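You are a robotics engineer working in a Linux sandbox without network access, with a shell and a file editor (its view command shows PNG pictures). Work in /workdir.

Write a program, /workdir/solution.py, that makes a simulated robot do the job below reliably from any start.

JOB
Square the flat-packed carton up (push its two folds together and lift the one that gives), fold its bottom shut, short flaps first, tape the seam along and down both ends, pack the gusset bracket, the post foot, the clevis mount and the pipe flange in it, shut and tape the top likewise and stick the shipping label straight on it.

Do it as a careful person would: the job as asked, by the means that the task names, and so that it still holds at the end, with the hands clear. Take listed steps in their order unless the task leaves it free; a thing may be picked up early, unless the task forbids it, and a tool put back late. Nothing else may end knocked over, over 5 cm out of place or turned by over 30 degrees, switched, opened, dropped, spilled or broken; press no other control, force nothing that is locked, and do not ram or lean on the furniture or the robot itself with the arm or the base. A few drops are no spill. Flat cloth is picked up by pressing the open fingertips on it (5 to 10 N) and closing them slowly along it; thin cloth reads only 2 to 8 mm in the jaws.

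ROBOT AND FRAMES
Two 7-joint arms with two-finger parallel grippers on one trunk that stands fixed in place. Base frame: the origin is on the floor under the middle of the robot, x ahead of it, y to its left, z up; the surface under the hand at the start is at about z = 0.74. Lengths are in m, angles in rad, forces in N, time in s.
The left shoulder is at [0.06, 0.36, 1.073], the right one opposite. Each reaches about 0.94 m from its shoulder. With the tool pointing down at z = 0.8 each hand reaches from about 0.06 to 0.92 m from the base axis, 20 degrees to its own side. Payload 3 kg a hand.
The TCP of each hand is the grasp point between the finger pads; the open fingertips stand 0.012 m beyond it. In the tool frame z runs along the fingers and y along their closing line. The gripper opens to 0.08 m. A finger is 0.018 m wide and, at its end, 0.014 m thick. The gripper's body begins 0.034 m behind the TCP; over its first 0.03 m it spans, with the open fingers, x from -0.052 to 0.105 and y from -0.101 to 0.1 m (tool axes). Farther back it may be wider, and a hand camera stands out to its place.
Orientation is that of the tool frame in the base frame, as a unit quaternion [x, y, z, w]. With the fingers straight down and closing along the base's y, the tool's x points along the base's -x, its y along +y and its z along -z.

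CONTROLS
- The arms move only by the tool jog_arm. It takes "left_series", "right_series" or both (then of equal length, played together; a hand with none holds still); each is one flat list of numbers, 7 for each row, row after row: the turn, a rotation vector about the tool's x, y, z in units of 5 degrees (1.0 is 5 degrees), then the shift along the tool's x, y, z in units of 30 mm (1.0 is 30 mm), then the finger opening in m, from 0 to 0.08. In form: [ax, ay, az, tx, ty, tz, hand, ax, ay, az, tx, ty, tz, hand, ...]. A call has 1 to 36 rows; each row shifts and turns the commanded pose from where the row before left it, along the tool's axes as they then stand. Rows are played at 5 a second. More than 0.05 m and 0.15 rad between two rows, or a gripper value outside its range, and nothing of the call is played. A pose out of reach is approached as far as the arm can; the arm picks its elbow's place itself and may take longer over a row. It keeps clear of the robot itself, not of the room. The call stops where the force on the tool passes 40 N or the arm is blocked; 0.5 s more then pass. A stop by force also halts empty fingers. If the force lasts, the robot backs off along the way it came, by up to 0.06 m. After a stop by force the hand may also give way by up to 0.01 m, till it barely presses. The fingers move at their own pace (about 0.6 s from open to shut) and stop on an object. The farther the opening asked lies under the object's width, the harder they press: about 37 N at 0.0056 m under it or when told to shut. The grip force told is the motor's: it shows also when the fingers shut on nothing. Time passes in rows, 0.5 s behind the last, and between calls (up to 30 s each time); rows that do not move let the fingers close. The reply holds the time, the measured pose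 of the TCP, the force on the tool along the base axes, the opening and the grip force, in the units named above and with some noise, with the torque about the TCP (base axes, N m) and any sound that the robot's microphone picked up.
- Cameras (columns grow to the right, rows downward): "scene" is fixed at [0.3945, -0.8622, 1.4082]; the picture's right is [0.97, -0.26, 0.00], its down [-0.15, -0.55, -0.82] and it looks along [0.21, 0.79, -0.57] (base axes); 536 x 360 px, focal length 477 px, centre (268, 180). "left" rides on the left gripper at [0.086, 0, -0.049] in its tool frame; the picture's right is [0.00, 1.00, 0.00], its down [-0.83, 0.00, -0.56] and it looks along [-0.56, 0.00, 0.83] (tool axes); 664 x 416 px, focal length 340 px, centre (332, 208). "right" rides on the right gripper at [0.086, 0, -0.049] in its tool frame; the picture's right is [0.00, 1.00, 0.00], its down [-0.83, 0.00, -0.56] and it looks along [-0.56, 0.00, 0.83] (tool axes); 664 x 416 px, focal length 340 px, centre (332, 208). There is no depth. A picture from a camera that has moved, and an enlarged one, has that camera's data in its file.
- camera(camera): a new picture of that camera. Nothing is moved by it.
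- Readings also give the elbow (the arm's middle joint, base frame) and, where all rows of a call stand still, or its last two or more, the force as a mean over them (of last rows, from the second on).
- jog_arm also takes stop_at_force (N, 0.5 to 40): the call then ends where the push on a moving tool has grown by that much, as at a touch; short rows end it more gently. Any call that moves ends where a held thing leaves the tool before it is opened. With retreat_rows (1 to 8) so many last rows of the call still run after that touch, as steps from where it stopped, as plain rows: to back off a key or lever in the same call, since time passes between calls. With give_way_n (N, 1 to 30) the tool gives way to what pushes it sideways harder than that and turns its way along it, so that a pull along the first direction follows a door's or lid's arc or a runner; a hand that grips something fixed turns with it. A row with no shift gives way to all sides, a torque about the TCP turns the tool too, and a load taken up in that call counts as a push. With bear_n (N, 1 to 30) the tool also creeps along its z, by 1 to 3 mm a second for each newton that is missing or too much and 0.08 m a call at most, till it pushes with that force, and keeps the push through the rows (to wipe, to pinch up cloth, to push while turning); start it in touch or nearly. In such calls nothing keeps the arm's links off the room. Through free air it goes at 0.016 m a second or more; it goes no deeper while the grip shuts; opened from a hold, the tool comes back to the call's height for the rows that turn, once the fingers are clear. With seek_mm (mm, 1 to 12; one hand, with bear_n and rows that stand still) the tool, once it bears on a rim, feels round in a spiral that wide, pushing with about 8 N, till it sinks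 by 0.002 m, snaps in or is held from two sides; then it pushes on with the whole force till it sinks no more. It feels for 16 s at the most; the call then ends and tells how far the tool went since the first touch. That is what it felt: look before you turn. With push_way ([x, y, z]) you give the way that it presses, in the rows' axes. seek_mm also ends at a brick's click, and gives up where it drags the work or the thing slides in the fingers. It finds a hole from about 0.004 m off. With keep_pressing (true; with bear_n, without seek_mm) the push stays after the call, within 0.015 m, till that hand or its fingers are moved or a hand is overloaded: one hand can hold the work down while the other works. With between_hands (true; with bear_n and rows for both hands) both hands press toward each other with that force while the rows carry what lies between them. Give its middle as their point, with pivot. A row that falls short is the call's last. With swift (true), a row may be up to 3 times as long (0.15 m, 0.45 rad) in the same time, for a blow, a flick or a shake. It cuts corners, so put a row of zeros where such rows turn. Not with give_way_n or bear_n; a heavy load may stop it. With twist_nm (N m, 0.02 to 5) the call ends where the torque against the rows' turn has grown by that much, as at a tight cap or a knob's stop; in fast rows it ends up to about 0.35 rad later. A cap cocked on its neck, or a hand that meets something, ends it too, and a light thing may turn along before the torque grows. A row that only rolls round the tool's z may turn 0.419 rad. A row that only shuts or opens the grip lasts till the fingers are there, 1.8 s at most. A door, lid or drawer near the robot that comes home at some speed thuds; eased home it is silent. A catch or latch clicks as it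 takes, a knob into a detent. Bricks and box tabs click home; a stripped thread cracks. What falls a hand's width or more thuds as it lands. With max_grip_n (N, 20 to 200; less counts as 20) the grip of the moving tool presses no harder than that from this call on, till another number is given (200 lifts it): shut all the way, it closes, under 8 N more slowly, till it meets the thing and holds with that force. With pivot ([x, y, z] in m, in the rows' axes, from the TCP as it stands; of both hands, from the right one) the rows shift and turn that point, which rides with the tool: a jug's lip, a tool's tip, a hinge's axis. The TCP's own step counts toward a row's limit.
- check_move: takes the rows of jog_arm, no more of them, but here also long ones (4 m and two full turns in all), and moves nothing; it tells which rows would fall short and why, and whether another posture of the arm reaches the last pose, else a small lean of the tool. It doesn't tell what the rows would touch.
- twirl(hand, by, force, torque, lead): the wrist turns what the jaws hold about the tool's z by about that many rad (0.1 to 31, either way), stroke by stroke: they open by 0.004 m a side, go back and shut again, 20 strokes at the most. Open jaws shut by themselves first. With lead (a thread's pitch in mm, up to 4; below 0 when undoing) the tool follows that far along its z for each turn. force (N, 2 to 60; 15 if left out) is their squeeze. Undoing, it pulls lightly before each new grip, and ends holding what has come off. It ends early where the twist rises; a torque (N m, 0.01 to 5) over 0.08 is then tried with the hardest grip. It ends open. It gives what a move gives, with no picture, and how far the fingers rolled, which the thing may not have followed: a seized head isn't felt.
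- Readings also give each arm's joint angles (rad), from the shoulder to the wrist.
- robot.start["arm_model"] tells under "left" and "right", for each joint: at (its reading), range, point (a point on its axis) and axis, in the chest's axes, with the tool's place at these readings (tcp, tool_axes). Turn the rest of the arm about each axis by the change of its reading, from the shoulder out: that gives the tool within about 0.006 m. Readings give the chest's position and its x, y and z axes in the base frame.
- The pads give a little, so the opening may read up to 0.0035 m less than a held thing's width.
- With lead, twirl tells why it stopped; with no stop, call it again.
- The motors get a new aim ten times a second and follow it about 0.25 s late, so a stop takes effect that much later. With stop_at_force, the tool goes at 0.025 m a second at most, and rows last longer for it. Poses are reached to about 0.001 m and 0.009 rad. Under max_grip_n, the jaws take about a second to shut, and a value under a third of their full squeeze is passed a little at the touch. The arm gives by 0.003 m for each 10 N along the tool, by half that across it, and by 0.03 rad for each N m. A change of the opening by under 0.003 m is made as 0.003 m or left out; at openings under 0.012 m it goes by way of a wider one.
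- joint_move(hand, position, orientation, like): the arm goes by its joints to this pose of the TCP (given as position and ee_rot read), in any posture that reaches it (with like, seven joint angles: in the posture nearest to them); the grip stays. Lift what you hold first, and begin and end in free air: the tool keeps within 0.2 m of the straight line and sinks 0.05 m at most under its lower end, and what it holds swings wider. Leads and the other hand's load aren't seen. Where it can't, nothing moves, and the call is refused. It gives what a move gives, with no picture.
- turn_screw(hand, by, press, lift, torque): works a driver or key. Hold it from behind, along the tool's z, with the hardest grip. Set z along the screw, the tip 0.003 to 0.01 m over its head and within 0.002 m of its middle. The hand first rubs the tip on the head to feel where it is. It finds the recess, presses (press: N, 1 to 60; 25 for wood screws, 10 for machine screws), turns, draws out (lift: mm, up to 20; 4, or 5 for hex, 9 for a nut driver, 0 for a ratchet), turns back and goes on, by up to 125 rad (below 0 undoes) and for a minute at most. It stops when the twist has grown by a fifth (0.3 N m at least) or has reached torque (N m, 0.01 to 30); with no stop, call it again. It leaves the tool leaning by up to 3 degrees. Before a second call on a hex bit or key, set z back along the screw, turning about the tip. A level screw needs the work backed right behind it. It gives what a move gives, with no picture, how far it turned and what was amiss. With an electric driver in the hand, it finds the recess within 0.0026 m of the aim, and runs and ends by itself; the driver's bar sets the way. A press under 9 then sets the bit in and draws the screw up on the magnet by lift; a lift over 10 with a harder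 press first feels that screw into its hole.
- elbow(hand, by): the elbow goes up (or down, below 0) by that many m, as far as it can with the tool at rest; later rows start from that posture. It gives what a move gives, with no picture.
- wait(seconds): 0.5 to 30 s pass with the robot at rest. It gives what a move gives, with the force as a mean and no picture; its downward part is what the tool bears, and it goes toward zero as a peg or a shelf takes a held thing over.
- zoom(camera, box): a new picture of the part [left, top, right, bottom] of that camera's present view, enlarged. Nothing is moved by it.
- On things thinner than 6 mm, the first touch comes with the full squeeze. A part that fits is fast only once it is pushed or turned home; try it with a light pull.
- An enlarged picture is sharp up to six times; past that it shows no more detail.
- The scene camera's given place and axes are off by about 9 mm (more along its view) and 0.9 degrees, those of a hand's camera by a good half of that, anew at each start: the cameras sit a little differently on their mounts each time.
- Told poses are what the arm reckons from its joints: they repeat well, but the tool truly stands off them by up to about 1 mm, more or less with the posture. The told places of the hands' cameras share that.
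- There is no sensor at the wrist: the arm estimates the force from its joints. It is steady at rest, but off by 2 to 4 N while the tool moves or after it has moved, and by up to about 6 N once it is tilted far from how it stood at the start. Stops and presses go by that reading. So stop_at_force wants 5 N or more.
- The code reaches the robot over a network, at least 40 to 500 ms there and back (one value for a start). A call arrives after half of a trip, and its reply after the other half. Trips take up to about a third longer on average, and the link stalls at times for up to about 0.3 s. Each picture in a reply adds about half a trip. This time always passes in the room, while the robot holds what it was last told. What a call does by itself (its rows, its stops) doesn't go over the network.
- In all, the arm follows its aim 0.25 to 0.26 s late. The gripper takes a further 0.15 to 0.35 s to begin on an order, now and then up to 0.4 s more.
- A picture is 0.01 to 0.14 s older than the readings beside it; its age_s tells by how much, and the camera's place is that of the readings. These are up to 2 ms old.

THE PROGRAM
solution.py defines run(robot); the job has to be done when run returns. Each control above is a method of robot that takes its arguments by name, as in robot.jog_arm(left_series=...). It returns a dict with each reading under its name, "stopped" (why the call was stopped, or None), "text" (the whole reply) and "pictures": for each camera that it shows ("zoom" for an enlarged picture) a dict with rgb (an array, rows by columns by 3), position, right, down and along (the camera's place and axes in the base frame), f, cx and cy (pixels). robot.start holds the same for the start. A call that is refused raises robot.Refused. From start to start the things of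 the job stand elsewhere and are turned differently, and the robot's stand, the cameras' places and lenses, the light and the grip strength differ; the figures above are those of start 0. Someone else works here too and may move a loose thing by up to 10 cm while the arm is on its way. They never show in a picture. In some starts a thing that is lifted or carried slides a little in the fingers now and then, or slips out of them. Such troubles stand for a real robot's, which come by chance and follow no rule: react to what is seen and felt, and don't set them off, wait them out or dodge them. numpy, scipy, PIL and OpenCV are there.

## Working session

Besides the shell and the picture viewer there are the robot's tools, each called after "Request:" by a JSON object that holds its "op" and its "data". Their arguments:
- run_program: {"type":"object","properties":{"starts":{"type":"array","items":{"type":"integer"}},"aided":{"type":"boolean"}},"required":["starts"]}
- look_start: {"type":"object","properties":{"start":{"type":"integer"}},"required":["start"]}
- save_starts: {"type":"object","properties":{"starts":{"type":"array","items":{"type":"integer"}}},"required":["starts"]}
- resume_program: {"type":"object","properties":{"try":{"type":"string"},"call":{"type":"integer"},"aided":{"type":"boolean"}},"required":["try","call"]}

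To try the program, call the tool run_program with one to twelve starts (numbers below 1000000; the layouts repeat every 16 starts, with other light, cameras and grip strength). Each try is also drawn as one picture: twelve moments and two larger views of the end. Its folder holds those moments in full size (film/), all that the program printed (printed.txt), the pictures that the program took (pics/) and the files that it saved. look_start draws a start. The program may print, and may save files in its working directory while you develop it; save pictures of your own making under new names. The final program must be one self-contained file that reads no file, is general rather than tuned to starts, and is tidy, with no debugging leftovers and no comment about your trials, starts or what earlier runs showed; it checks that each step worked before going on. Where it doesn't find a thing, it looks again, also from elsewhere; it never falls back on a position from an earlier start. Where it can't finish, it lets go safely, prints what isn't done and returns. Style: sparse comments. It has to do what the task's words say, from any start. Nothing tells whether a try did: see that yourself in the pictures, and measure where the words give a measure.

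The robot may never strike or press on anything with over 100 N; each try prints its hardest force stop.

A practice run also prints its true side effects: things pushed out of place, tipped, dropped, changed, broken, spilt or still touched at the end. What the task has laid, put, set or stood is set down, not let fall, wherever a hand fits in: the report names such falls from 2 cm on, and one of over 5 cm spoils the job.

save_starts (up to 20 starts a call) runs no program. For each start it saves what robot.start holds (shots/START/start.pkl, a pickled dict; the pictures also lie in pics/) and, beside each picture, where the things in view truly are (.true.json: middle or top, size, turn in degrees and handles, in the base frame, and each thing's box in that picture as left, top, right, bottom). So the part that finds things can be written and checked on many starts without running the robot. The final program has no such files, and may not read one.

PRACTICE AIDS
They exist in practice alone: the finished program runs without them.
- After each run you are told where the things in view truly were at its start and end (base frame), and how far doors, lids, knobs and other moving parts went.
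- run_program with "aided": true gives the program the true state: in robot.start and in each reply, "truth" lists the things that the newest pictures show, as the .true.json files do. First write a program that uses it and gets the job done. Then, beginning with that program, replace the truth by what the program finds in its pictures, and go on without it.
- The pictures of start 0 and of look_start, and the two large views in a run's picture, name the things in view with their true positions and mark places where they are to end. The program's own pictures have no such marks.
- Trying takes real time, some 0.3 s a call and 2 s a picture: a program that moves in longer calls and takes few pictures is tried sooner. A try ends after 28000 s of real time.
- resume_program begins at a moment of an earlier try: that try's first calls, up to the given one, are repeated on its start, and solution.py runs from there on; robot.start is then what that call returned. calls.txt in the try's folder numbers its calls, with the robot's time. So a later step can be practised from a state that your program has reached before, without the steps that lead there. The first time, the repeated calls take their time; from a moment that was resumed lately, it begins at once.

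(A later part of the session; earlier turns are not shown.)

```bash
cd /workdir; wc -l src/*.py; cat src/40_job.py
```

```text
   80 src/10_base.py
  240 src/20_vision.py
  147 src/25_things.py
   77 src/28_box.py
  197 src/30_robot.py
  832 src/40_job.py
 1573 total


# ---------------------------------------------------------------- the job

WORK_YAW = -30
LABEL_ACROSS = .035
SWEEP = np.hypot(LONG + SHORT, 2 * (HALF_WALL + FLAP)) / 2
LEFT_VIEWS = [('left', vec(.42, .14, 1.22), vec(.62, .12, TABLE), 0), ('left', vec(.58, .3, 1.15), vec(.58, .08, TABLE), -90),
              ('left', vec(.4, .3, 1.1), vec(.55, .2, TABLE), -20), ('left', vec(.62, .1, 1.12), vec(.6, .1, TABLE), -60)]
RIGHT_VIEWS = [('right', vec(.42, -.48, 1.22), vec(.62, -.45, TABLE), 0), ('right', vec(.55, -.58, 1.15), vec(.72, -.55, TABLE), 0),
               ('right', vec(.6, -.65, 1.15), vec(.6, -.4, TABLE), 90)]
WORK_VIEW = 'right', vec(.42, -.3, 1.25), vec(.6, -.2, TABLE), 0


def along_fold(lying):
    return vec(cos(lying[2]), sin(lying[2]), 0)


def flat_middle(lying):
    return at_height(lying, TABLE) + along_fold(lying) * (LONG + SHORT) / 2


def apart(first, second):
    return np.hypot(*np.subtract(first[:2], second[:2]))


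def slant(yaw):
    """Fingers pointing 45 degrees down along yaw, one over the other, the camera on the right."""
    return rot(Z, yaw) @ frame((1, 0, -1), -Z)


class Job:
    def __init__(self, robot):
        self.hands = Hands(robot)
        self.edge = self.crates = self.gun = self.gun_rest = self.label = self.lying = self.box = None
        self.work = self.opening_place = self.packing_place = None
        self.parts, self.packed, self.filled = {}, [], None

    def attempt(self, action, *arguments, times=3):
        for left in reversed(range(times)):
            try:
                return action(*arguments)
            except Trouble as trouble:
                if not left:
                    raise
                print('Trying again:', trouble)

    def work_on_box(self, action, expected, fault, times=3):
        """Acts and measures the carton, again and again while fault(pictures) names something amiss."""
        def once():
            try:
                action()
            except Trouble as trouble:
                print('Interrupted:', trouble)
            amiss = fault(self.look_at_box(*expected()))
            if amiss:
                raise Trouble(amiss)
        self.attempt(once, times=times)

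    # ------------------------------------------------------------ looking

    def seek(self, what, find, views, pictures=()):
        """What find makes of the pictures, with further views added until it finds something."""
        pictures, views = list(pictures), list(views)
        while True:
            found = find(pictures) if pictures else None
            if found is not None:
                return found
            if not views:
                raise Trouble(f'the {what} is not to be seen')
            self.hands.withdraw(views[0][0])
            pictures.append(self.hands.view(*views.pop(0)))

    def survey(self):
        """Finds everything, and learns the cameras' mounts from the flat carton's outline."""
        hands = self.hands
        hands.go(**{hand: (at_height(hands.aim[hand][0], SAFE),) for hand in HANDS})
        seen = {hand: [hands.view(*views[0])] for hand, views in zip(HANDS, (LEFT_VIEWS, RIGHT_VIEWS))}
        lying = self.seek('carton', lambda pictures: find_flat_carton(pictures, 0), LEFT_VIEWS[1:] + RIGHT_VIEWS[1:],
                          seen['left'] + seen['right'])
        middle = flat_middle(lying)
        for hand, side in SIDE.items():
            seen[hand].append(hands.view(hand, middle + (-.17, .03 * side, .38), middle + .02 * X, 0))
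            seen[hand].append(hands.view(hand, middle + (-.06, .2 * side, .42), middle, -90 * side))
            if hand == 'left':
                left = [seen[hand][0], hands.view(*LEFT_VIEWS[1])]
        pictures = seen['left'] + seen['right']
        self.lying, found = fit(lying_carton, lying, (.02, .02, 5), pictures, Picture.card, (14, 10, 6, 4, 3, 3),
                                list(hands.cameras.values()))
        if found < .7:
            raise Trouble('the flat carton is not clearly seen')
        self.edge = find_edge(pictures)
        self.crates = find_crates(pictures + left) & (MAP[..., 0] > self.edge)
        self.gun = self.seek('tape gun', find_gun, RIGHT_VIEWS[1:], seen['right'][:2])
        self.label = self.seek('label', find_label, LEFT_VIEWS[2:], left)
        self.look_for_parts(LEFT_VIEWS[2:], left)
        self.plan_places()

    def plan_places(self):
        ahead = max(self.edge + .085, .605)
        self.work = vec(ahead, max(-.18, self.gun[1] + .3, ahead - .785), 0)
        self.packing_place = vec(max(self.edge + .085, .495 + .2 * self.edge), self.work[1], 0)
        self.opening_place = vec(max(self.edge - .025, .39), max(-.165, self.gun[1] + .425),
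                                 np.interp(self.edge, (.45, .55), (-40, -50)))
        self.hands.divide = self.work[1]

    def look_for_parts(self, views, pictures=()):
        names = [name for name in PARTS if name not in self.packed]

        def on_table(x, y):
            return (self.edge < x < self.edge + .4 and -.3 < y < .5 and apart((x - .02, y), self.label) > .085
                    and (self.box is None or apart((x, y), self.box.centre) > .1))

        def find(pictures):
            found = find_parts(pictures, names, on_table)
            self.parts = found
            return found if len(found) == len(names) and len(pictures) > 1 else None

        self.seek('whole set of parts', find, views, pictures)

    def side_view(self, hand, target):
        eye, yaw = ((-.1, .3, 1.17), -70) if hand == 'left' else ((.07, -.4, 1.17), 100)
        self.hands.withdraw(hand)
        return self.hands.view(hand, at_height(target, 0) + eye, target, yaw)

    def side_views(self, target):
        self.hands.withdraw()
        self.side_view('right', target)
        return [self.side_view('left', target), self.hands.picture('right')]

    def look_at_lying(self, expected):
        pictures = self.side_views(flat_middle(expected))
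        guess = rough_fit(lying_carton, expected, (.08, .08, 25, 35), pictures, Picture.card)
        self.lying, found = fit(lying_carton, guess, (.02, .02, 5, 10), pictures, Picture.card)
        if found < .6:
            raise Trouble('the lying carton is not clearly seen')

    def look_at_box(self, *expected):
        """Measures the carton, starting from each of the expected states."""
        pictures = self.side_views(at_height(expected[0].centre, expected[0].middle))
        results = []
        for box in expected:
            def shape(*values):
                return Box(box.turns, *values).solids()
            guess = rough_fit(shape, box.values(), (.06, .06, 20, 30 * (box.turns == 0), 70, 70, 70, 70), pictures, Picture.card)
            values, found = fit(shape, guess, (.02, .02, 5, 10, 10, 10, 10, 10), pictures, Picture.card)
            results.append((Box(box.turns, *values), found))
            if found > .85:
                break
        box = best_of(results, .6)
        if box is None:
            raise Trouble('the carton is not clearly seen')
        self.box = box
        self.hands.safe = 1 if box.turns == 2 else SAFE
        return pictures

    def follow_box(self, *pictures):
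        """Corrects the carton's place while a hand is busy."""
        box = self.box

        def moved(*place):
            return Box(box.turns, *place, *box.values()[3:])
        place, found = fit(lambda *place: moved(*place).solids(), box.values()[:3], (.01, .01, 3), pictures, Picture.card)
        if found < .4:
            raise Trouble('the carton is not where it was')
        self.box = moved(*place)

    def heights(self, without, *boxes):
        solids = [solid for name, place in self.parts.items() if name != without
                  for solid in placed(PARTS[name].solids, *place)]
        solids += [solid for box in boxes if box for solid in box.solids()]
        return relief(self.crates, solids + placed(FEEDER, *self.label))

    # ------------------------------------------------------------ handling the parts

    def reaches_down_to(self, pose):
        return all(self.hands.arms['left'].reaches(point, pose[1]) for point in (pose[0], at_height(pose[0], 1)))

    def choose_grip(self, name, place, heights, packing, tight=True):
        """A (turn, tilt, rise, play) for which the hand is clear; with packing, one that suits the part's slot."""
        kind = PARTS[name]
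        period = (kind.period if packing else min(kind.period, 180)) or 30
        yaws = [wrap(place[2] + kind.across + turn + 90) - 90 for turn in range(0, 360, period)]
        yaws.sort(key=lambda yaw: abs(yaw + 100))
        tilts = (kind.tilt, kind.tilt + 8) if packing else (0, 15, -15, 25, -25)
        fits = ((.02, .003), (.009, 0), (.008, -.005))[:3 if tight else 1]
        for (play, margin), rise, yaw, tilt in itertools.product(fits, (0, .003, .006), yaws, tilts):
            grip = yaw - place[2], tilt, rise, play
            pose = kind.grip_pose(place, *grip)
            if headroom(heights, pose, margin) > .001 and self.reaches_down_to(pose):
                return grip
        return None

    def take_part(self, name, grip):
        hands, kind = self.hands, PARTS[name]
        pose = kind.grip_pose(self.parts[name], *grip)
        hands.withdraw('left')
        hands.swing('left', at_height(pose[0], 1), pose[1])
        for height in (.11, .03):
            hands.go(left=[shifted(pose, height * Z, pose[2])] * 3)
            place, found = refit(kind.solids, self.parts[name], [hands.picture('left')], Picture.metal,
                                 (16, 10, 6, 4, 3), kind.period > 0)
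            if found < .15 or apart(place, self.parts[name]) > .012:
                raise Trouble(f'the {name} is not where it was')
            self.parts[name] = place
            pose = kind.grip_pose(place, *grip)
        hands.go(left=pose, step=.01, feel=10)
        hands.grip(left=0)
        if not hands.holds('left', kind.width) or hands.pose('left')[0][2] > pose[0][2] + .005:
            hands.grip(left=pose[2])
            raise Trouble(f'the {name} is not gripped')

    def carry(self, name, yaws, tilt, goal, height, lean=np.eye(3)):
        """Lifts the held part and takes it over the goal, turning between the two yaws."""
        hands = self.hands
        start = at_height(hands.aim['left'][0], height)
        hands.go(left=(start,), step=.025)
        way = [(start + (at_height(goal, height) - start) * share, down(np.interp(share, (0, 1), yaws)) @ rot(Y, tilt))
               for share in (.25, .5, .75, 1)]
        hands.go(left=way[:2] + [(point, lean @ axes) for point, axes in way[2:]], step=.03)
        if not hands.holds('left', PARTS[name].width):
            raise Trouble(f'the {name} has left the fingers')

    def handle(self, action, name):
        """Runs action(name); after a failure the part is put down, if still held, and looked for afresh."""
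        hands = self.hands

        def once():
            if name not in self.parts:
                hands.withdraw('left')
                if self.box and self.has_come_in(name):
                    return
                self.look_for_parts(LEFT_VIEWS)
            try:
                action(name)
            except Trouble:
                if hands.aim['left'][2] == 0 and hands.holds('left', PARTS[name].width):
                    self.set_down(name, self.parts[name])
                hands.grip(left=PARTS[name].width + .02)
                self.parts.pop(name, None)
                raise
        self.attempt(once, times=5)

    def set_down(self, name, place):
        hands, kind = self.hands, PARTS[name]
        point, start = placed([kind.grip], *place)[0], hands.aim['left'][0]
        if apart(point, start) > .02:
            hands.go(left=[(at_height(start, .95),), (at_height(point, .95),)], step=.03)
        hands.go(left=(at_height(hands.aim['left'][0], point[2] + .02),), step=.02)
        hands.go(left=(hands.aim['left'][0] - .022 * Z,), step=.004, feel=6)
        hands.grip(left=kind.width + .02)
        self.leave_part(.1)

    def leave_part(self, rise):
        hands = self.hands
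        hands.go(left=(hands.aim['left'][0] + rise * Z,), step=.025)
        hands.swing('left', at_height(hands.aim['left'][0], hands.safe), hands.aim['left'][1])

    def open_boxes(self):
        """Wherever the carton may stand while it is packed."""
        return [self.box] if self.box else [Box(2, *self.packing_place[:2] + (ahead, .02), WORK_YAW, 90, -69, -69, -69, -69)
                                            for ahead in (-.02, 0, .015)]

    def in_the_way(self, name, place, heights, tight=True):
        if self.box is None:
            middles = flat_middle(self.opening_place), (flat_middle(self.opening_place) + flat_middle(self.lying)) / 2
            if apart(place, middles[0]) < SWEEP + .05 or apart(place, middles[1]) < SWEEP + .01 or apart(place, self.work) < .24:
                return True
        return self.choose_grip(name, place, heights, True, tight) is None

    def park(self, name):
        """Sets a part down on the nearest free spot from which it can be packed."""
        kind, place = PARTS[name], self.parts[name]
        now, later = self.heights(name, self.box), self.heights(name, *self.open_boxes())
        grip = self.choose_grip(name, place, now, False)
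        if grip is None and self.box:
            grip = self.choose_grip(name, place, self.heights(name, self.box.having(-125, *SIDES)), False)
        if grip is None:
            raise Trouble(f'there is no room to grip the {name}')
        free = cv2.distanceTransform((later <= TABLE).astype('u1'), cv2.DIST_L2, 3) * CELL > kind.radius + .004
        spots = block(np.arange(self.edge + .045, self.edge + .3, .01), np.arange(0, .4, .015), [0])
        spots = sorted(spots[free[cell(spots)]], key=lambda spot: apart(spot, place))
        yaw = place[2] + grip[0]
        for spot, turned in itertools.product(spots, sorted(range(-180, 1, 45), key=lambda other: abs(other - yaw))):
            goal = vec(*spot[:2], turned - grip[0] if kind.period else 0)
            pose = kind.grip_pose(goal, turned - goal[2], *grip[1:3], .02)
            if headroom(now, pose) > .002 and not self.in_the_way(name, goal, later, False) and self.reaches_down_to(pose):
                break
        else:
            raise Trouble(f'there is no free spot for the {name}')
        self.take_part(name, grip)
        way = np.linspace(at_height(place, 0), spot, 20)[:, None] + cylinder(0, 0, .05, [0])
        self.carry(name, (yaw, turned), grip[1], pose[0], pose[0][2] + now[cell(way)].max() - TABLE + .02)
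        self.set_down(name, goal)
        self.parts[name] = goal

    def make_room(self):
        def clear(name):
            if self.in_the_way(name, self.parts[name], self.heights(name, *self.open_boxes())):
                self.park(name)
< truncated lines 309-543 >
...Trouble('the tape gun has slipped')
        return droop

    def run_tape(self, roller, droop):
        """Up the far wall, along the seam and down the near wall, where tilting the gun cuts the tape."""
        hands, box = self.hands, self.box
        ahead, shift, roller = rot(Z, box.yaw) @ X, np.zeros(3), rot(Y, droop) @ roller
        grip, width = hands.reply['right_finger_force'], hands.opening('right')

        def roll(step, *way):
            hands.go(right=[(box.at(along, 0, above) + shift, rot(Z, box.yaw) @ rot(Y, -lean) @ frame(Y, X) @ rot(Y, -droop))
                            for along, above, lean in way], tip=roller, step=step, turn=4 if step < .02 else 6)

        def press_on_wall(along, above, lean, depth):
            """Until the arm gives way, or the gun prises the fingers apart, by some millimetres at the roller."""
            inward = -np.sign(along) * ahead
            for _ in range(6):
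                roll(.003, (along, above, lean))
                give = (by_tip(*hands.aim['right'][:2], -roller)[0] - by_tip(*hands.pose('right'), -roller)[0]) @ inward
                give += (hands.opening('right') - width) / .016 * abs(hands.aim['right'][1][2] @ roller)
                shift[:] += inward * (depth - give)
                if give > .6 * depth:
                    return
            raise Trouble('the roller does not meet the wall')

        def press_on_top(unloaded):
            for _ in range(6):
                roll(.002, (.099, .015, 8))
                load = hands.force('right')[2] - unloaded
                if 4 < load < 15:
                    return
                shift[2] += np.clip((load - 9) / 3500, -.002, .004)
            raise Trouble('the roller does not meet the top')

        def on_back_flap(gap):
            return shifted(box.on_flap(BACK, 90, .024, gap, lean=40), at_height(shift, 0), .08)

        far, near = np.interp(grip, (20, 28), (-48, -28)), np.interp(grip, (20, 28), (80, 66))    # a weak grip needs a short lever
        roll(.02, (.135, .025, -12), (.133, -.041, -28), (.129, -.041, far))
        unloaded, rips = hands.force('right')[2], hands.rips
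        try:
            press_on_wall(.118, -.041, far, .0055)
            roll(.004, (.118, .019, far))
            if hands.rips == rips:
                raise Trouble('the tape has not taken')
            roll(.003, (.114, .02, -10), (.104, .02, 8))
            press_on_top(unloaded)
            roll(.004, (.045, .015, 8))
            hands.go(left=[(box.at(-.08, 0, .04),), (box.at(-.09, .1, .06),), (box.at(-.05, .12, .06), on_back_flap(0)[1]),
                           on_back_flap(.02)], step=.03)
            hands.go(left=on_back_flap(-.002), step=.004)
            roll(.006, (-.096, .016, 15))
            shift[2] = 0
            roll(.003, (-.109, .018, 25), (-.121, .015, 40), (-.127, .006, 55), (-.126, -.002, near - 8), (-.122, -.004, near))
            press_on_wall(-.114, -.004, near, .0065)
            roll(.004, (-.114, -.04, near))
            roll(.003, (-.115, -.041, 60), (-.116, -.042, 47), (-.118, -.042, 40))
            roll(.008, (-.151, -.037, 40))
        finally:
            self.tear_off(roller)

    def tear_off(self, roller):
        """Takes the gun up and away while the left hand still holds the carton."""
        hands, box = self.hands, self.box
        along, _, above = rot(Z, box.yaw).T @ (by_tip(*hands.pose('right'), -roller)[0] - box.at(0, 0))
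        along = np.sign(along) * max(abs(along), .14) if above < .008 else along
        upright = rot(Z, box.yaw) @ rot(Y, -15 * (along < 0)) @ frame(Y, X)
        hands.go(right=[(box.at(along, 0, above),), (box.at(along, 0, .04), upright), (box.at(min(along, .1), -.06, .12),)],
                 tip=roller, step=.025, turn=6)

    def put_gun_back(self, roller):
        hands = self.hands
        hands.go(left=(hands.aim['left'][0] - .06 * hands.aim['left'][1][:, 2],), step=.02)
        hands.withdraw('left')
        if hands.holds('right', HANDLE):
            hands.go(right=(self.box.at(.08, -.15, .1), rot(Z, self.box.yaw) @ frame(Y, X)), tip=roller)
            self.lay_gun()

    def lay_gun(self):
        hands = self.hands
        point, axes = self.gun_grip(self.gun_rest)[0], down(self.gun_rest[2])
        hands.go(right=(point + .3 * Z, axes), turn=6)
        hands.go(right=(point + .08 * Z,), step=.03)
        droop = gun_droop(hands.picture('right'))
        hands.go(right=(point + .02 * Z, axes @ rot(Y, -np.clip(10 if droop is None else droop, -GUN_TILT, 10))), step=.015)
        hands.go(right=(point - .005 * Z,), step=.004, feel=6)
        hands.grip(right=.05)
        hands.go(right=(point + .15 * Z,))
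        self.gun, self.gun_rest = self.gun_rest, None

    def fetch_gun(self):
        """Brings a gun that has slipped from the fingers back to its place."""
        self.look_for_gun()
        if apart(self.gun, self.gun_rest) > .02 or abs(wrap(self.gun[2] - self.gun_rest[2])) > 12:
            self.take_gun()
            self.hands.go(right=(self.hands.aim['right'][0] + .25 * Z,), step=.03)
            self.lay_gun()
        self.gun_rest = None

    def shut_and_tape(self):
        self.fold_long_flaps()
        self.box = self.box.having(90, *SIDES)
        self.follow_box(self.side_view('right', self.box.at(0, 0, -.05)))
        roller = self.attempt(self.take_gun)
        try:
            self.run_tape(roller, self.raise_gun(roller))
        finally:
            self.put_gun_back(roller)

    def untaped(self, pictures):
        box = self.box
        if min(box.flaps[FRONT], box.flaps[BACK]) < 75:
            return 'the long flaps are not held shut'
        seam = [(along, .002) for along in np.linspace(-.09, .09, 7)]
        if not np.any([tape_shows(picture, box, seam) for picture in pictures], axis=0).all():
            return 'the seam is not taped all along'
        for picture, end in zip(pictures, (-1, 1)):
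            if tape_shows(picture, box, [(end * (LONG / 2 + BOARD), -below) for below in (.015, .022, .03)]).sum() < 2:
                return 'the tape does not go down both ends'
        return None

    def shut(self):
        self.shut_short_flaps()
        self.work_on_box(self.shut_and_tape, lambda: [self.box.having(90, *SIDES), self.box.having(45, *SIDES), self.box],
                         self.untaped)
        if self.gun_rest is not None:
            self.attempt(self.fetch_gun)

    def shut_bottom(self):
        self.spread_until((BACK, FRONT), 110)
        if self.out_of_square():
            self.bend_square()
        self.shut()

    # ------------------------------------------------------------ turning over and packing

    def quarter_turn(self):
        """The right hand turns the carton a quarter, far end down, about a fingertip of the left one."""
        hands, box = self.hands, self.box
        start, goal, roll = at_height(box.centre, box.middle), at_height(self.work, TABLE + LONG / 2 + BOARD), 55
        if box.turns:
            start += rot(Z, box.yaw) @ vec(-.037, 0, .01)
            goal, roll = self.work + rot(Z, WORK_YAW) @ vec(.01, 0, TABLE + .089), 80

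        def poses(point, share, gap):
            turn = rot(Z, box.yaw + (WORK_YAW - box.yaw) * share)
            across = turn @ Y * (SHORT / 2 + BOARD + gap)
            level = rot(Y, 70) @ down()
            return {'right': by_tip(point - across, turn @ rot(Y, 90 * share - roll) @ rot(Z, -90) @ level, vec(.009, 0, .012), .06),
                    'left': by_tip(point + across, turn @ rot(Z, 102) @ level, vec(.009, -.012, .012), 0)}

        def go(step, *way):
            hands.go(step=step, turn=6, **{hand: [point[hand] for point in way] for hand in HANDS})

        hands.above(**poses(start, 0, .03))
        go(.03, poses(start, 0, .02))
        go(.006, poses(start, 0, .004))
        go(.003, poses(start, 0, -.003))
        go(.015, *[poses(at_height(start + (goal - start) * share, TABLE + .18), share, -.003) for share in np.linspace(0, 1, 16)],
           poses(goal + .01 * Z, 1, -.003))
        go(.004, poses(goal - .001 * Z, 1, -.003))
        go(.005, poses(goal, 1, .004), poses(goal, 1, .025))

    def turn_upright(self):
        def expected():
            states = [Box(n, *self.work[:2], WORK_YAW, 90, *(STRAIGHT if n else SHUT)) for n in range(3)]
            return sorted(states, key=lambda box: abs(box.turns - self.box.turns - .9))

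        self.work = self.packing_place
        while self.box.turns < 2:
            turns = self.box.turns
            self.work_on_box(self.quarter_turn, expected, lambda _: self.box.turns <= turns and 'the carton has not turned')

    def pack_part(self, name):
        hands, kind = self.hands, PARTS[name]
        grip = self.choose_grip(name, self.parts[name], self.heights(name, self.box), True)
        if grip is None:
            self.park(name)
            grip = self.choose_grip(name, self.parts[name], self.heights(name, self.box), True)
        self.take_part(name, grip)
        self.follow_box(hands.picture('right'))
        box = self.box
        self.carry(name, (self.parts[name][2] + grip[0], box.yaw - 90), grip[1], box.at(*kind.slot), box.rim + .095,
                   rot(rot(Z, box.yaw) @ Y, -12 * np.sign(kind.slot[0])))
        hands.go(left=(box.at(*kind.slot, .01),), step=.025)
        hands.go(left=(box.at(*kind.slot, -.053),), step=.005, feel=6)
        if hands.pose('left')[0][2] > box.rim - .012:
            raise Trouble(f'the {name} does not go down into the carton')
        hands.grip(left=kind.width + .01)
        self.leave_part(.12)
        del self.parts[name]
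        if not self.has_come_in(name):
            raise Trouble(f'the {name} is not in the carton')

    def metal_inside(self):
        """The share of the carton's floor that is hidden by metal, seen from above."""
        box = self.box
        picture = self.hands.view('left', box.at(0, 0, .27), box.at(0, 0), box.yaw - 90)
        floor = np.array([[box.at(along, across, -.085) for along in np.linspace(-.1, .1, 60)] for across in np.linspace(-.07, .07, 42)])
        return picture.sample(picture.plain(), picture.project(floor)).mean()

    def has_come_in(self, name):
        before, self.filled = self.filled, self.metal_inside()
        if self.filled > before + .03:
            self.packed.append(name)
        return name in self.packed

    def pack(self):
        self.turn_upright()
        self.spread_until((BACK, FRONT), 135)
        self.spread_until((NEAR, FAR), 135)
        self.filled = self.metal_inside()
        for name in PARTS:
            self.handle(self.pack_part, name)
        self.look_at_box(self.box)

    # ------------------------------------------------------------ the label

    def take_label(self):
        hands = self.hands
        near = ('left', at_height(self.label, 1.04) - .15 * X, at_height(self.label, CRATE_TOP), 0)
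        self.label = self.seek('label', find_label, [near] + LEFT_VIEWS)
        axes, ahead = slant(self.label[2]), rot(Z, self.label[2]) @ X
        pose = by_tip(at_height(self.label, CRATE_TOP + .0005) - .041 * ahead, axes, FINGERTIP, .04)
        hands.swing('left', pose[0] - .08 * ahead + .2 * Z, axes, elbow=30)
        hands.go(left=shifted(pose, -.06 * ahead, .04), step=.03)
        hands.go(left=pose, step=.01)
        for forward, up, opening in ((.002, .004, .02), (.005, .012, .006), (.006, .015, 0), (.006, .015, 0)):
            with contextlib.suppress(Slip):    # the label comes and goes at the pads till they are shut
                hands.go(left=shifted(pose, forward * ahead + up * Z, opening), step=.004)
        hands.go(left=shifted(pose, .04 * Z), step=.006)
        hands.go(left=shifted(pose, .15 * Z), step=.008)
        if refit(LABEL, self.label, [hands.picture('left')], Picture.paper)[1] > .5:
            hands.grip(left=.04)
            raise Trouble('the label is still on its feeder')

    def lay_label(self):
        """Its free end touches first and is pressed on by the right hand before the left lets go."""
        hands, box = self.hands, self.box
        across, ahead = LABEL_ACROSS, rot(Z, box.yaw) @ X

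        def held(angle, length=.096):
            return by_tip(box.at(.057 - length * cos(angle), across, .002 + length * sin(angle)), slant(box.yaw), FINGERTIP)

        def finger(along, above):
            return by_tip(box.at(along, across, .0135 + above), rot(Z, box.yaw) @ rot(Y, 20) @ down(180), PAD, .035)

        hands.go(left=shifted(held(55), .04 * Z), step=.03)
        hands.picture('right')
        hands.picture('left')
        hands.go(left=[held(angle) for angle in range(55, 29, -5)] + [held(angle, .095) for angle in (25, 20, 15, 12)], step=.005)
        hands.swing('right', box.at(.15, -.1, .22), finger(0, 0)[1])
        hands.picture('right')
        hands.go(right=[finger(.07, .08), finger(.045, .01)], step=.02)
        hands.go(right=[finger(.045, -.004), finger(.045, .006), finger(.015, .006), finger(.015, -.004)], step=.003)
        hands.grip(left=.012)
        point = hands.aim['left'][0]
        hands.go(left=[(point - .02 * ahead,), (point - .05 * ahead + .01 * Z,)], step=.004)
        hands.go(left=(point + rot(Z, box.yaw) @ vec(-.11, .1, .11),), step=.03)
        for along in (-.015, -.045):
            hands.go(right=[finger(along + .03, .01), finger(along, .01), finger(along, -.004)], step=.004)
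        hands.go(right=finger(-.04, .1), step=.02)

    def stick_label(self):
        self.attempt(self.take_label)
        self.lay_label()
        pictures, box = self.look_at_box(self.box), self.box
        label = [LABEL[0] + (box.rim + .002 - CRATE_TOP) * Z]
        place, found = refit(label, (*box.at(0, LABEL_ACROSS)[:2], box.yaw), pictures, Picture.plain, (16, 10, 6, 4, 3))
        if found < .35 or abs(place[2] - box.yaw) > 6:
            raise Trouble('the label does not lie straight on the carton')

    def let_go(self):
        """Puts down a gun that is still held, and takes both hands clear."""
        hands = self.hands
        with contextlib.suppress(Trouble):
            hands.withdraw()
        with contextlib.suppress(Trouble):
            if self.gun_rest is not None and hands.holds('right', HANDLE) and hands.aim['right'][2] == 0:
                self.lay_gun()
                hands.withdraw()

    def steps(self):
        return [('finding the things', self.survey), ('making room', self.make_room), ('squaring the carton up', self.square_up),
                ('shutting and taping the bottom', self.shut_bottom), ('packing the parts', self.pack),
                ('shutting and taping the top', self.shut), ('sticking the label on', self.stick_label)]


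def run(robot):
    job = Job(robot)
    steps = job.steps()
    try:
        while steps:
            steps[0][1]()
            steps.pop(0)
    except (Trouble, robot.Refused) as trouble:
        print(f'Stopped: {trouble}. Not done: {"; ".join(name for name, _ in steps)}.')
    job.let_go()
```

```bash
cd /workdir; cat src/10_base.py src/30_robot.py
```

```text
"""Squares up a flat-packed carton, tapes its bottom, packs four parts, tapes its top and labels it."""
import contextlib
import itertools
import re

import cv2
import numpy as np
from scipy.spatial.transform import Rotation

X, Y, Z = np.eye(3)
HANDS = ('left', 'right')
SIDE = {'left': 1, 'right': -1}
TABLE = .74


class Trouble(Exception):
    """A step did not come out as it should."""


class Slip(Trouble):
    """What a hand held has left its fingers."""


# ---------------------------------------------------------------- geometry (angles in degrees)

def vec(*values):
    return np.array(values, float)


def unit(v):
    return np.asarray(v, float) / np.linalg.norm(v)


def sin(angle):
    return np.sin(np.radians(angle))


def cos(angle):
    return np.cos(np.radians(angle))


def heading(v):
    return np.degrees(np.arctan2(v[1], v[0]))


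def wrap(angle, period=360):
    return (angle + period / 2) % period - period / 2


def rot(axis, angle):
    k = np.cross(np.eye(3), axis)
    return np.eye(3) + sin(angle) * k + (1 - cos(angle)) * k @ k


def frame(z, y):
    z = unit(z)
    y = unit(y - z * np.dot(y, z))
    return np.column_stack([np.cross(y, z), y, z])


def down(yaw=0):
    """Fingers straight down; at yaw 0 they close along y and the camera is on the robot's side."""
    return rot(Z, yaw) @ np.diag([-1., 1, -1])


def at_height(p, z):
    return vec(p[0], p[1], z)


def block(xs, ys, zs):
    return np.array(list(itertools.product(xs, ys, zs)), float)


def cylinder(x, y, radius, zs):
    return np.array([(x + radius * cos(a), y + radius * sin(a), z) for a in range(0, 360, 15) for z in zs])


def placed(solids, x, y, yaw):
    turn = rot(Z, yaw).T
    return [solid @ turn + (x, y, TABLE) for solid in solids]


# ---------------------------------------------------------------- arms and hands

SAFE = 1.07
JOINT_ROOM = vec(.1, .1, .1, .15, .1, .3, .5)
CAMERA_PLACE = vec(.086, 0, -.049)
CAMERA_AXES = np.column_stack([Y, unit((-.8275, 0, -.5614)), unit((-.5614, 0, .8275))])


class Arm:
    def __init__(self, model, chest, swing):
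        self.home, self.limits, self.swing = vec(*model['at']), np.array(model['range']), swing
        self.points, self.axes = np.add(model['point'], chest), np.array([unit(axis) for axis in model['axis']])
        self.tcp, self.tool = np.add(model['tcp'], chest), Rotation.from_matrix(np.transpose(model['tool_axes'])).as_matrix()

    def forward(self, angles):
        turn, shift, points, axes = np.eye(3), np.zeros(3), [], []
        steps = Rotation.from_rotvec(self.axes * (angles - self.home)[:, None]).as_matrix()
        for point, axis, step in zip(self.points, self.axes, steps):
            points.append(turn @ point + shift)
            axes.append(turn @ axis)
            turn, shift = turn @ step, shift + turn @ (point - step @ point)
        return turn @ self.tcp + shift, turn @ self.tool, np.array(points), np.array(axes)

    def approach(self, point, tool, angles, swing):
        """Joint angles for the pose, with the elbow leaning right by swing, and the miss that is left."""
        for _ in range(60):
            tcp, now, points, axes = self.forward(angles)
            line = unit(points[5] - points[0])
            side = unit(np.cross(line, Z))
            normal = side * cos(swing) - np.cross(side, line) * sin(swing)
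            elbow = np.r_[np.cross(axes[:3], points[3] - points[:3]) @ normal, 0, 0, 0, 0]
            slopes = np.vstack([np.cross(axes, tcp - points).T, .3 * axes.T, .3 * elbow])
            miss = np.r_[point - tcp, .3 * Rotation.from_matrix(tool @ now.T).as_rotvec(),
                         .3 * (points[0] - points[3]) @ normal]
            if abs(miss).max() < 3e-4:
                break
            step = np.linalg.solve(slopes.T @ slopes + 3e-4 * np.eye(7), slopes.T @ miss)
            angles = np.clip(angles + step * min(1, .25 / (abs(step).max() + 1e-9)), *self.limits.T)
        return angles, np.linalg.norm(miss[:6])

    def posture(self, point, tool, swing=None):
        swing = self.swing if swing is None else swing
        tries = [self.approach(point, tool, vec(0, .5, 0, 2, 0, 1.2, wrist), swing) for wrist in (0, -2.4, 1.4)]
        return min(tries, key=lambda t: max(t[1], .002) + 1e-4 * (abs(t[0][6] + .785) + abs(t[0][4])))

    def reaches(self, point, tool):
        angles, miss = self.posture(point, tool)
        return miss < .001 and angles[3] > .6 and (abs(angles[:, None] - self.limits).min(axis=1) > JOINT_ROOM).all()


def between(first, second, share):
    """The pose a share of the way from the first to the second, with the second's opening."""
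    turn = Rotation.from_matrix(first[1].T @ second[1]).as_rotvec()
    return first[0] + (second[0] - first[0]) * share, first[1] @ Rotation.from_rotvec(turn * share).as_matrix(), second[2]


def by_tip(point, axes, tip, opening=None):
    return point - axes @ tip, axes, opening


def shifted(pose, shift, opening=None):
    return pose[0] + shift, pose[1], opening


class Hands:
    """Moves the hands through poses (point, axes, opening); what is None or left out stays as it is."""

    def __init__(self, robot):
        self.robot, self.reply = robot, robot.start
        self.arms = {hand: Arm(robot.start['arm_model'][hand], robot.start['chest position'], swing)
                     for hand, swing in zip(HANDS, (0, 25))}
        self.cameras = {hand: Camera() for hand in HANDS}
        self.aim = {hand: (*self.pose(hand), .08) for hand in HANDS}
        self.divide, self.safe = -.15, SAFE
        self.rips = 0

    def pose(self, hand):
        return vec(*self.reply[hand + '_position']), Rotation.from_quat(self.reply[hand + '_ee_rot']).as_matrix()

    def force(self, hand):
        return vec(*self.reply[hand + '_force'])

    def opening(self, hand):
        return self.reply[hand + '_opening']

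    def holds(self, hand, width):
        return max(width - .005, width * .4) < self.opening(hand) < width + .004

    def go(self, step=.045, turn=8, tip=np.zeros(3), feel=None, bear=None, hitches=0, **ways):
        """The tool point `tip` goes by rows of at most step and turn. Gives True where it ended at a felt touch."""
        ways = {hand: way if isinstance(way, list) else [way] for hand, way in ways.items()}
        last = {hand: by_tip(*self.aim[hand][:2], -tip, self.aim[hand][2]) for hand in ways}
        rows = {hand: [] for hand in ways}
        for k in range(max(map(len, ways.values()))):
            goal, count = {}, 1
            for hand, way in ways.items():
                given = (*way[min(k, len(way) - 1)], None, None)
                goal[hand] = tuple(old if new is None else new for old, new in zip(last[hand], given))
                distance = np.linalg.norm(goal[hand][0] - last[hand][0])
                angle = Rotation.from_matrix(last[hand][1].T @ goal[hand][1]).magnitude()
                needed = max(distance / step, np.degrees(angle) / turn, (distance + angle * np.linalg.norm(tip)) / .048)
                count = max(count, int(np.ceil(needed - 1e-6)))
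            for hand in ways:
                steps = [between(last[hand], goal[hand], (n + 1) / count) for n in range(count)]
                rows[hand] += [by_tip(point, axes, tip, opening) for point, axes, opening in steps]
            last = goal
        options = {name: value for name, value in (('stop_at_force', feel), ('bear_n', bear)) if value}
        return self.play(rows, options, hitches)

    def play(self, rows, options, hitches):
        """Where an arm falls a little short of a row, the rest is played from where it got."""
        part = {hand: way[:36] for hand, way in rows.items()}
        series = {hand + '_series': self.series(hand, way) for hand, way in part.items()}
        self.reply = self.robot.jog_arm(**series, **options)
        text, stopped, played = self.reply['text'], self.reply['stopped'], min(map(len, part.values()))
        self.rips += ''.join(re.findall(r'heard:.*', text)).count('rip')
        hitch = re.search(r'(?:stopped in row|out of reach.*?row) (\d+).*', text)
        played = min(played, int(hitch[1])) if hitch else played
        for hand, way in part.items():
            unsure = hitch or stopped or 'bear_n' in options
            self.aim[hand] = (*self.pose(hand), way[played - 1][2]) if unsure else way[-1]
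        if 'as much as was asked' in text:
            return True
        if 'left the tool' in text:
            raise Slip('what was held has left the fingers')
        if hitch or stopped:
            behind = max(np.linalg.norm(self.aim[hand][0] - way[played - 1][0]) for hand, way in part.items())
            if not hitch or not re.search('blocked|out of reach', hitch[0]) or behind > .035 or hitches > 5:
                raise Trouble(hitch[0] if hitch else stopped)
        rest = {hand: way[played:] for hand, way in rows.items() if way[played:]}
        return bool(rest) and self.go(step=.049, turn=8.4, feel=options.get('stop_at_force'), bear=options.get('bear_n'),
                                      hitches=hitches + bool(hitch), **rest)

    def series(self, hand, way):
        numbers = []
        for (point, axes, _), (goal, turned, opening) in zip([self.aim[hand]] + way, way):
            turn = np.degrees(Rotation.from_matrix(axes.T @ turned).as_rotvec())
            numbers += [*turn / 5, *axes.T @ (goal - point) / .03, opening]
        return [float(number) for number in numbers]

    def grip(self, **openings):
        self.go(**{hand: [(None, None, opening)] * 3 for hand, opening in openings.items()})

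    def swing(self, hand, point, axes, elbow=None):
        """A move by the joints, through free air."""
        angles, _ = self.arms[hand].posture(point, axes, elbow)
        try:
            self.reply = self.robot.joint_move(hand=hand, position=point.tolist(), like=angles.tolist(),
                                               orientation=Rotation.from_matrix(axes).as_quat().tolist())
        except self.robot.Refused as refusal:
            raise Trouble(f'the {hand} arm cannot get there ({refusal})')
        self.aim[hand] = (*(self.pose(hand) if self.reply['stopped'] else (point, axes)), self.aim[hand][2])
        if self.reply['stopped']:
            raise Trouble(self.reply['stopped'])

    def beside(self, hand, point, room=.22):
        side = SIDE[hand]
        return vec(point[0], self.divide + side * max(side * (point[1] - self.divide), room), max(point[2], self.safe))

    def withdraw(self, *hands, room=.22):
        """Straight up, then out to each hand's own side."""
        points = {hand: self.aim[hand][0] for hand in hands or HANDS}
        ways = {hand: [(at_height(point, max(point[2], self.safe - .02)),), (self.beside(hand, point, room),)]
                for hand, point in points.items() if np.linalg.norm(self.beside(hand, point, room) - point) > .005}
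        try:
            if ways:
                self.go(**ways)
        except Trouble:
            for hand in ways:
                self.swing(hand, self.beside(hand, self.aim[hand][0], room), self.aim[hand][1])

    def above(self, **poses):
        self.withdraw(*poses)
        for hand in set(HANDS) - set(poses):
            self.withdraw(hand, room=.38)
        for hand, pose in poses.items():
            self.swing(hand, self.beside(hand, pose[0]), pose[1])
        self.go(**{hand: (at_height(pose[0], max(pose[0][2], self.safe - .02)), *pose[1:]) for hand, pose in poses.items()})

    def picture(self, hand):
        return Picture(self.robot.camera(camera=hand)['pictures'][hand], self.cameras[hand])

    def view(self, hand, eye, target, yaw):
        """A picture of the target from the eye, or from as near to it as the arm gets with ease."""
        shoulder = at_height(self.arms[hand].points[0], eye[2])
        for _ in range(12):
            axes = frame(target - eye, rot(Z, yaw) @ Y)
            axes = np.column_stack([axes[:, 1], -axes[:, 0], axes[:, 2]]) @ CAMERA_AXES.T
            point = eye - axes @ CAMERA_PLACE
            if self.arms[hand].reaches(point, axes):
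                break
            eye = eye + .025 * unit(shoulder - eye)
        self.swing(hand, point, axes)
        self.go(**{hand: [(None, None, .08)] * 2})
        return self.picture(hand)
```

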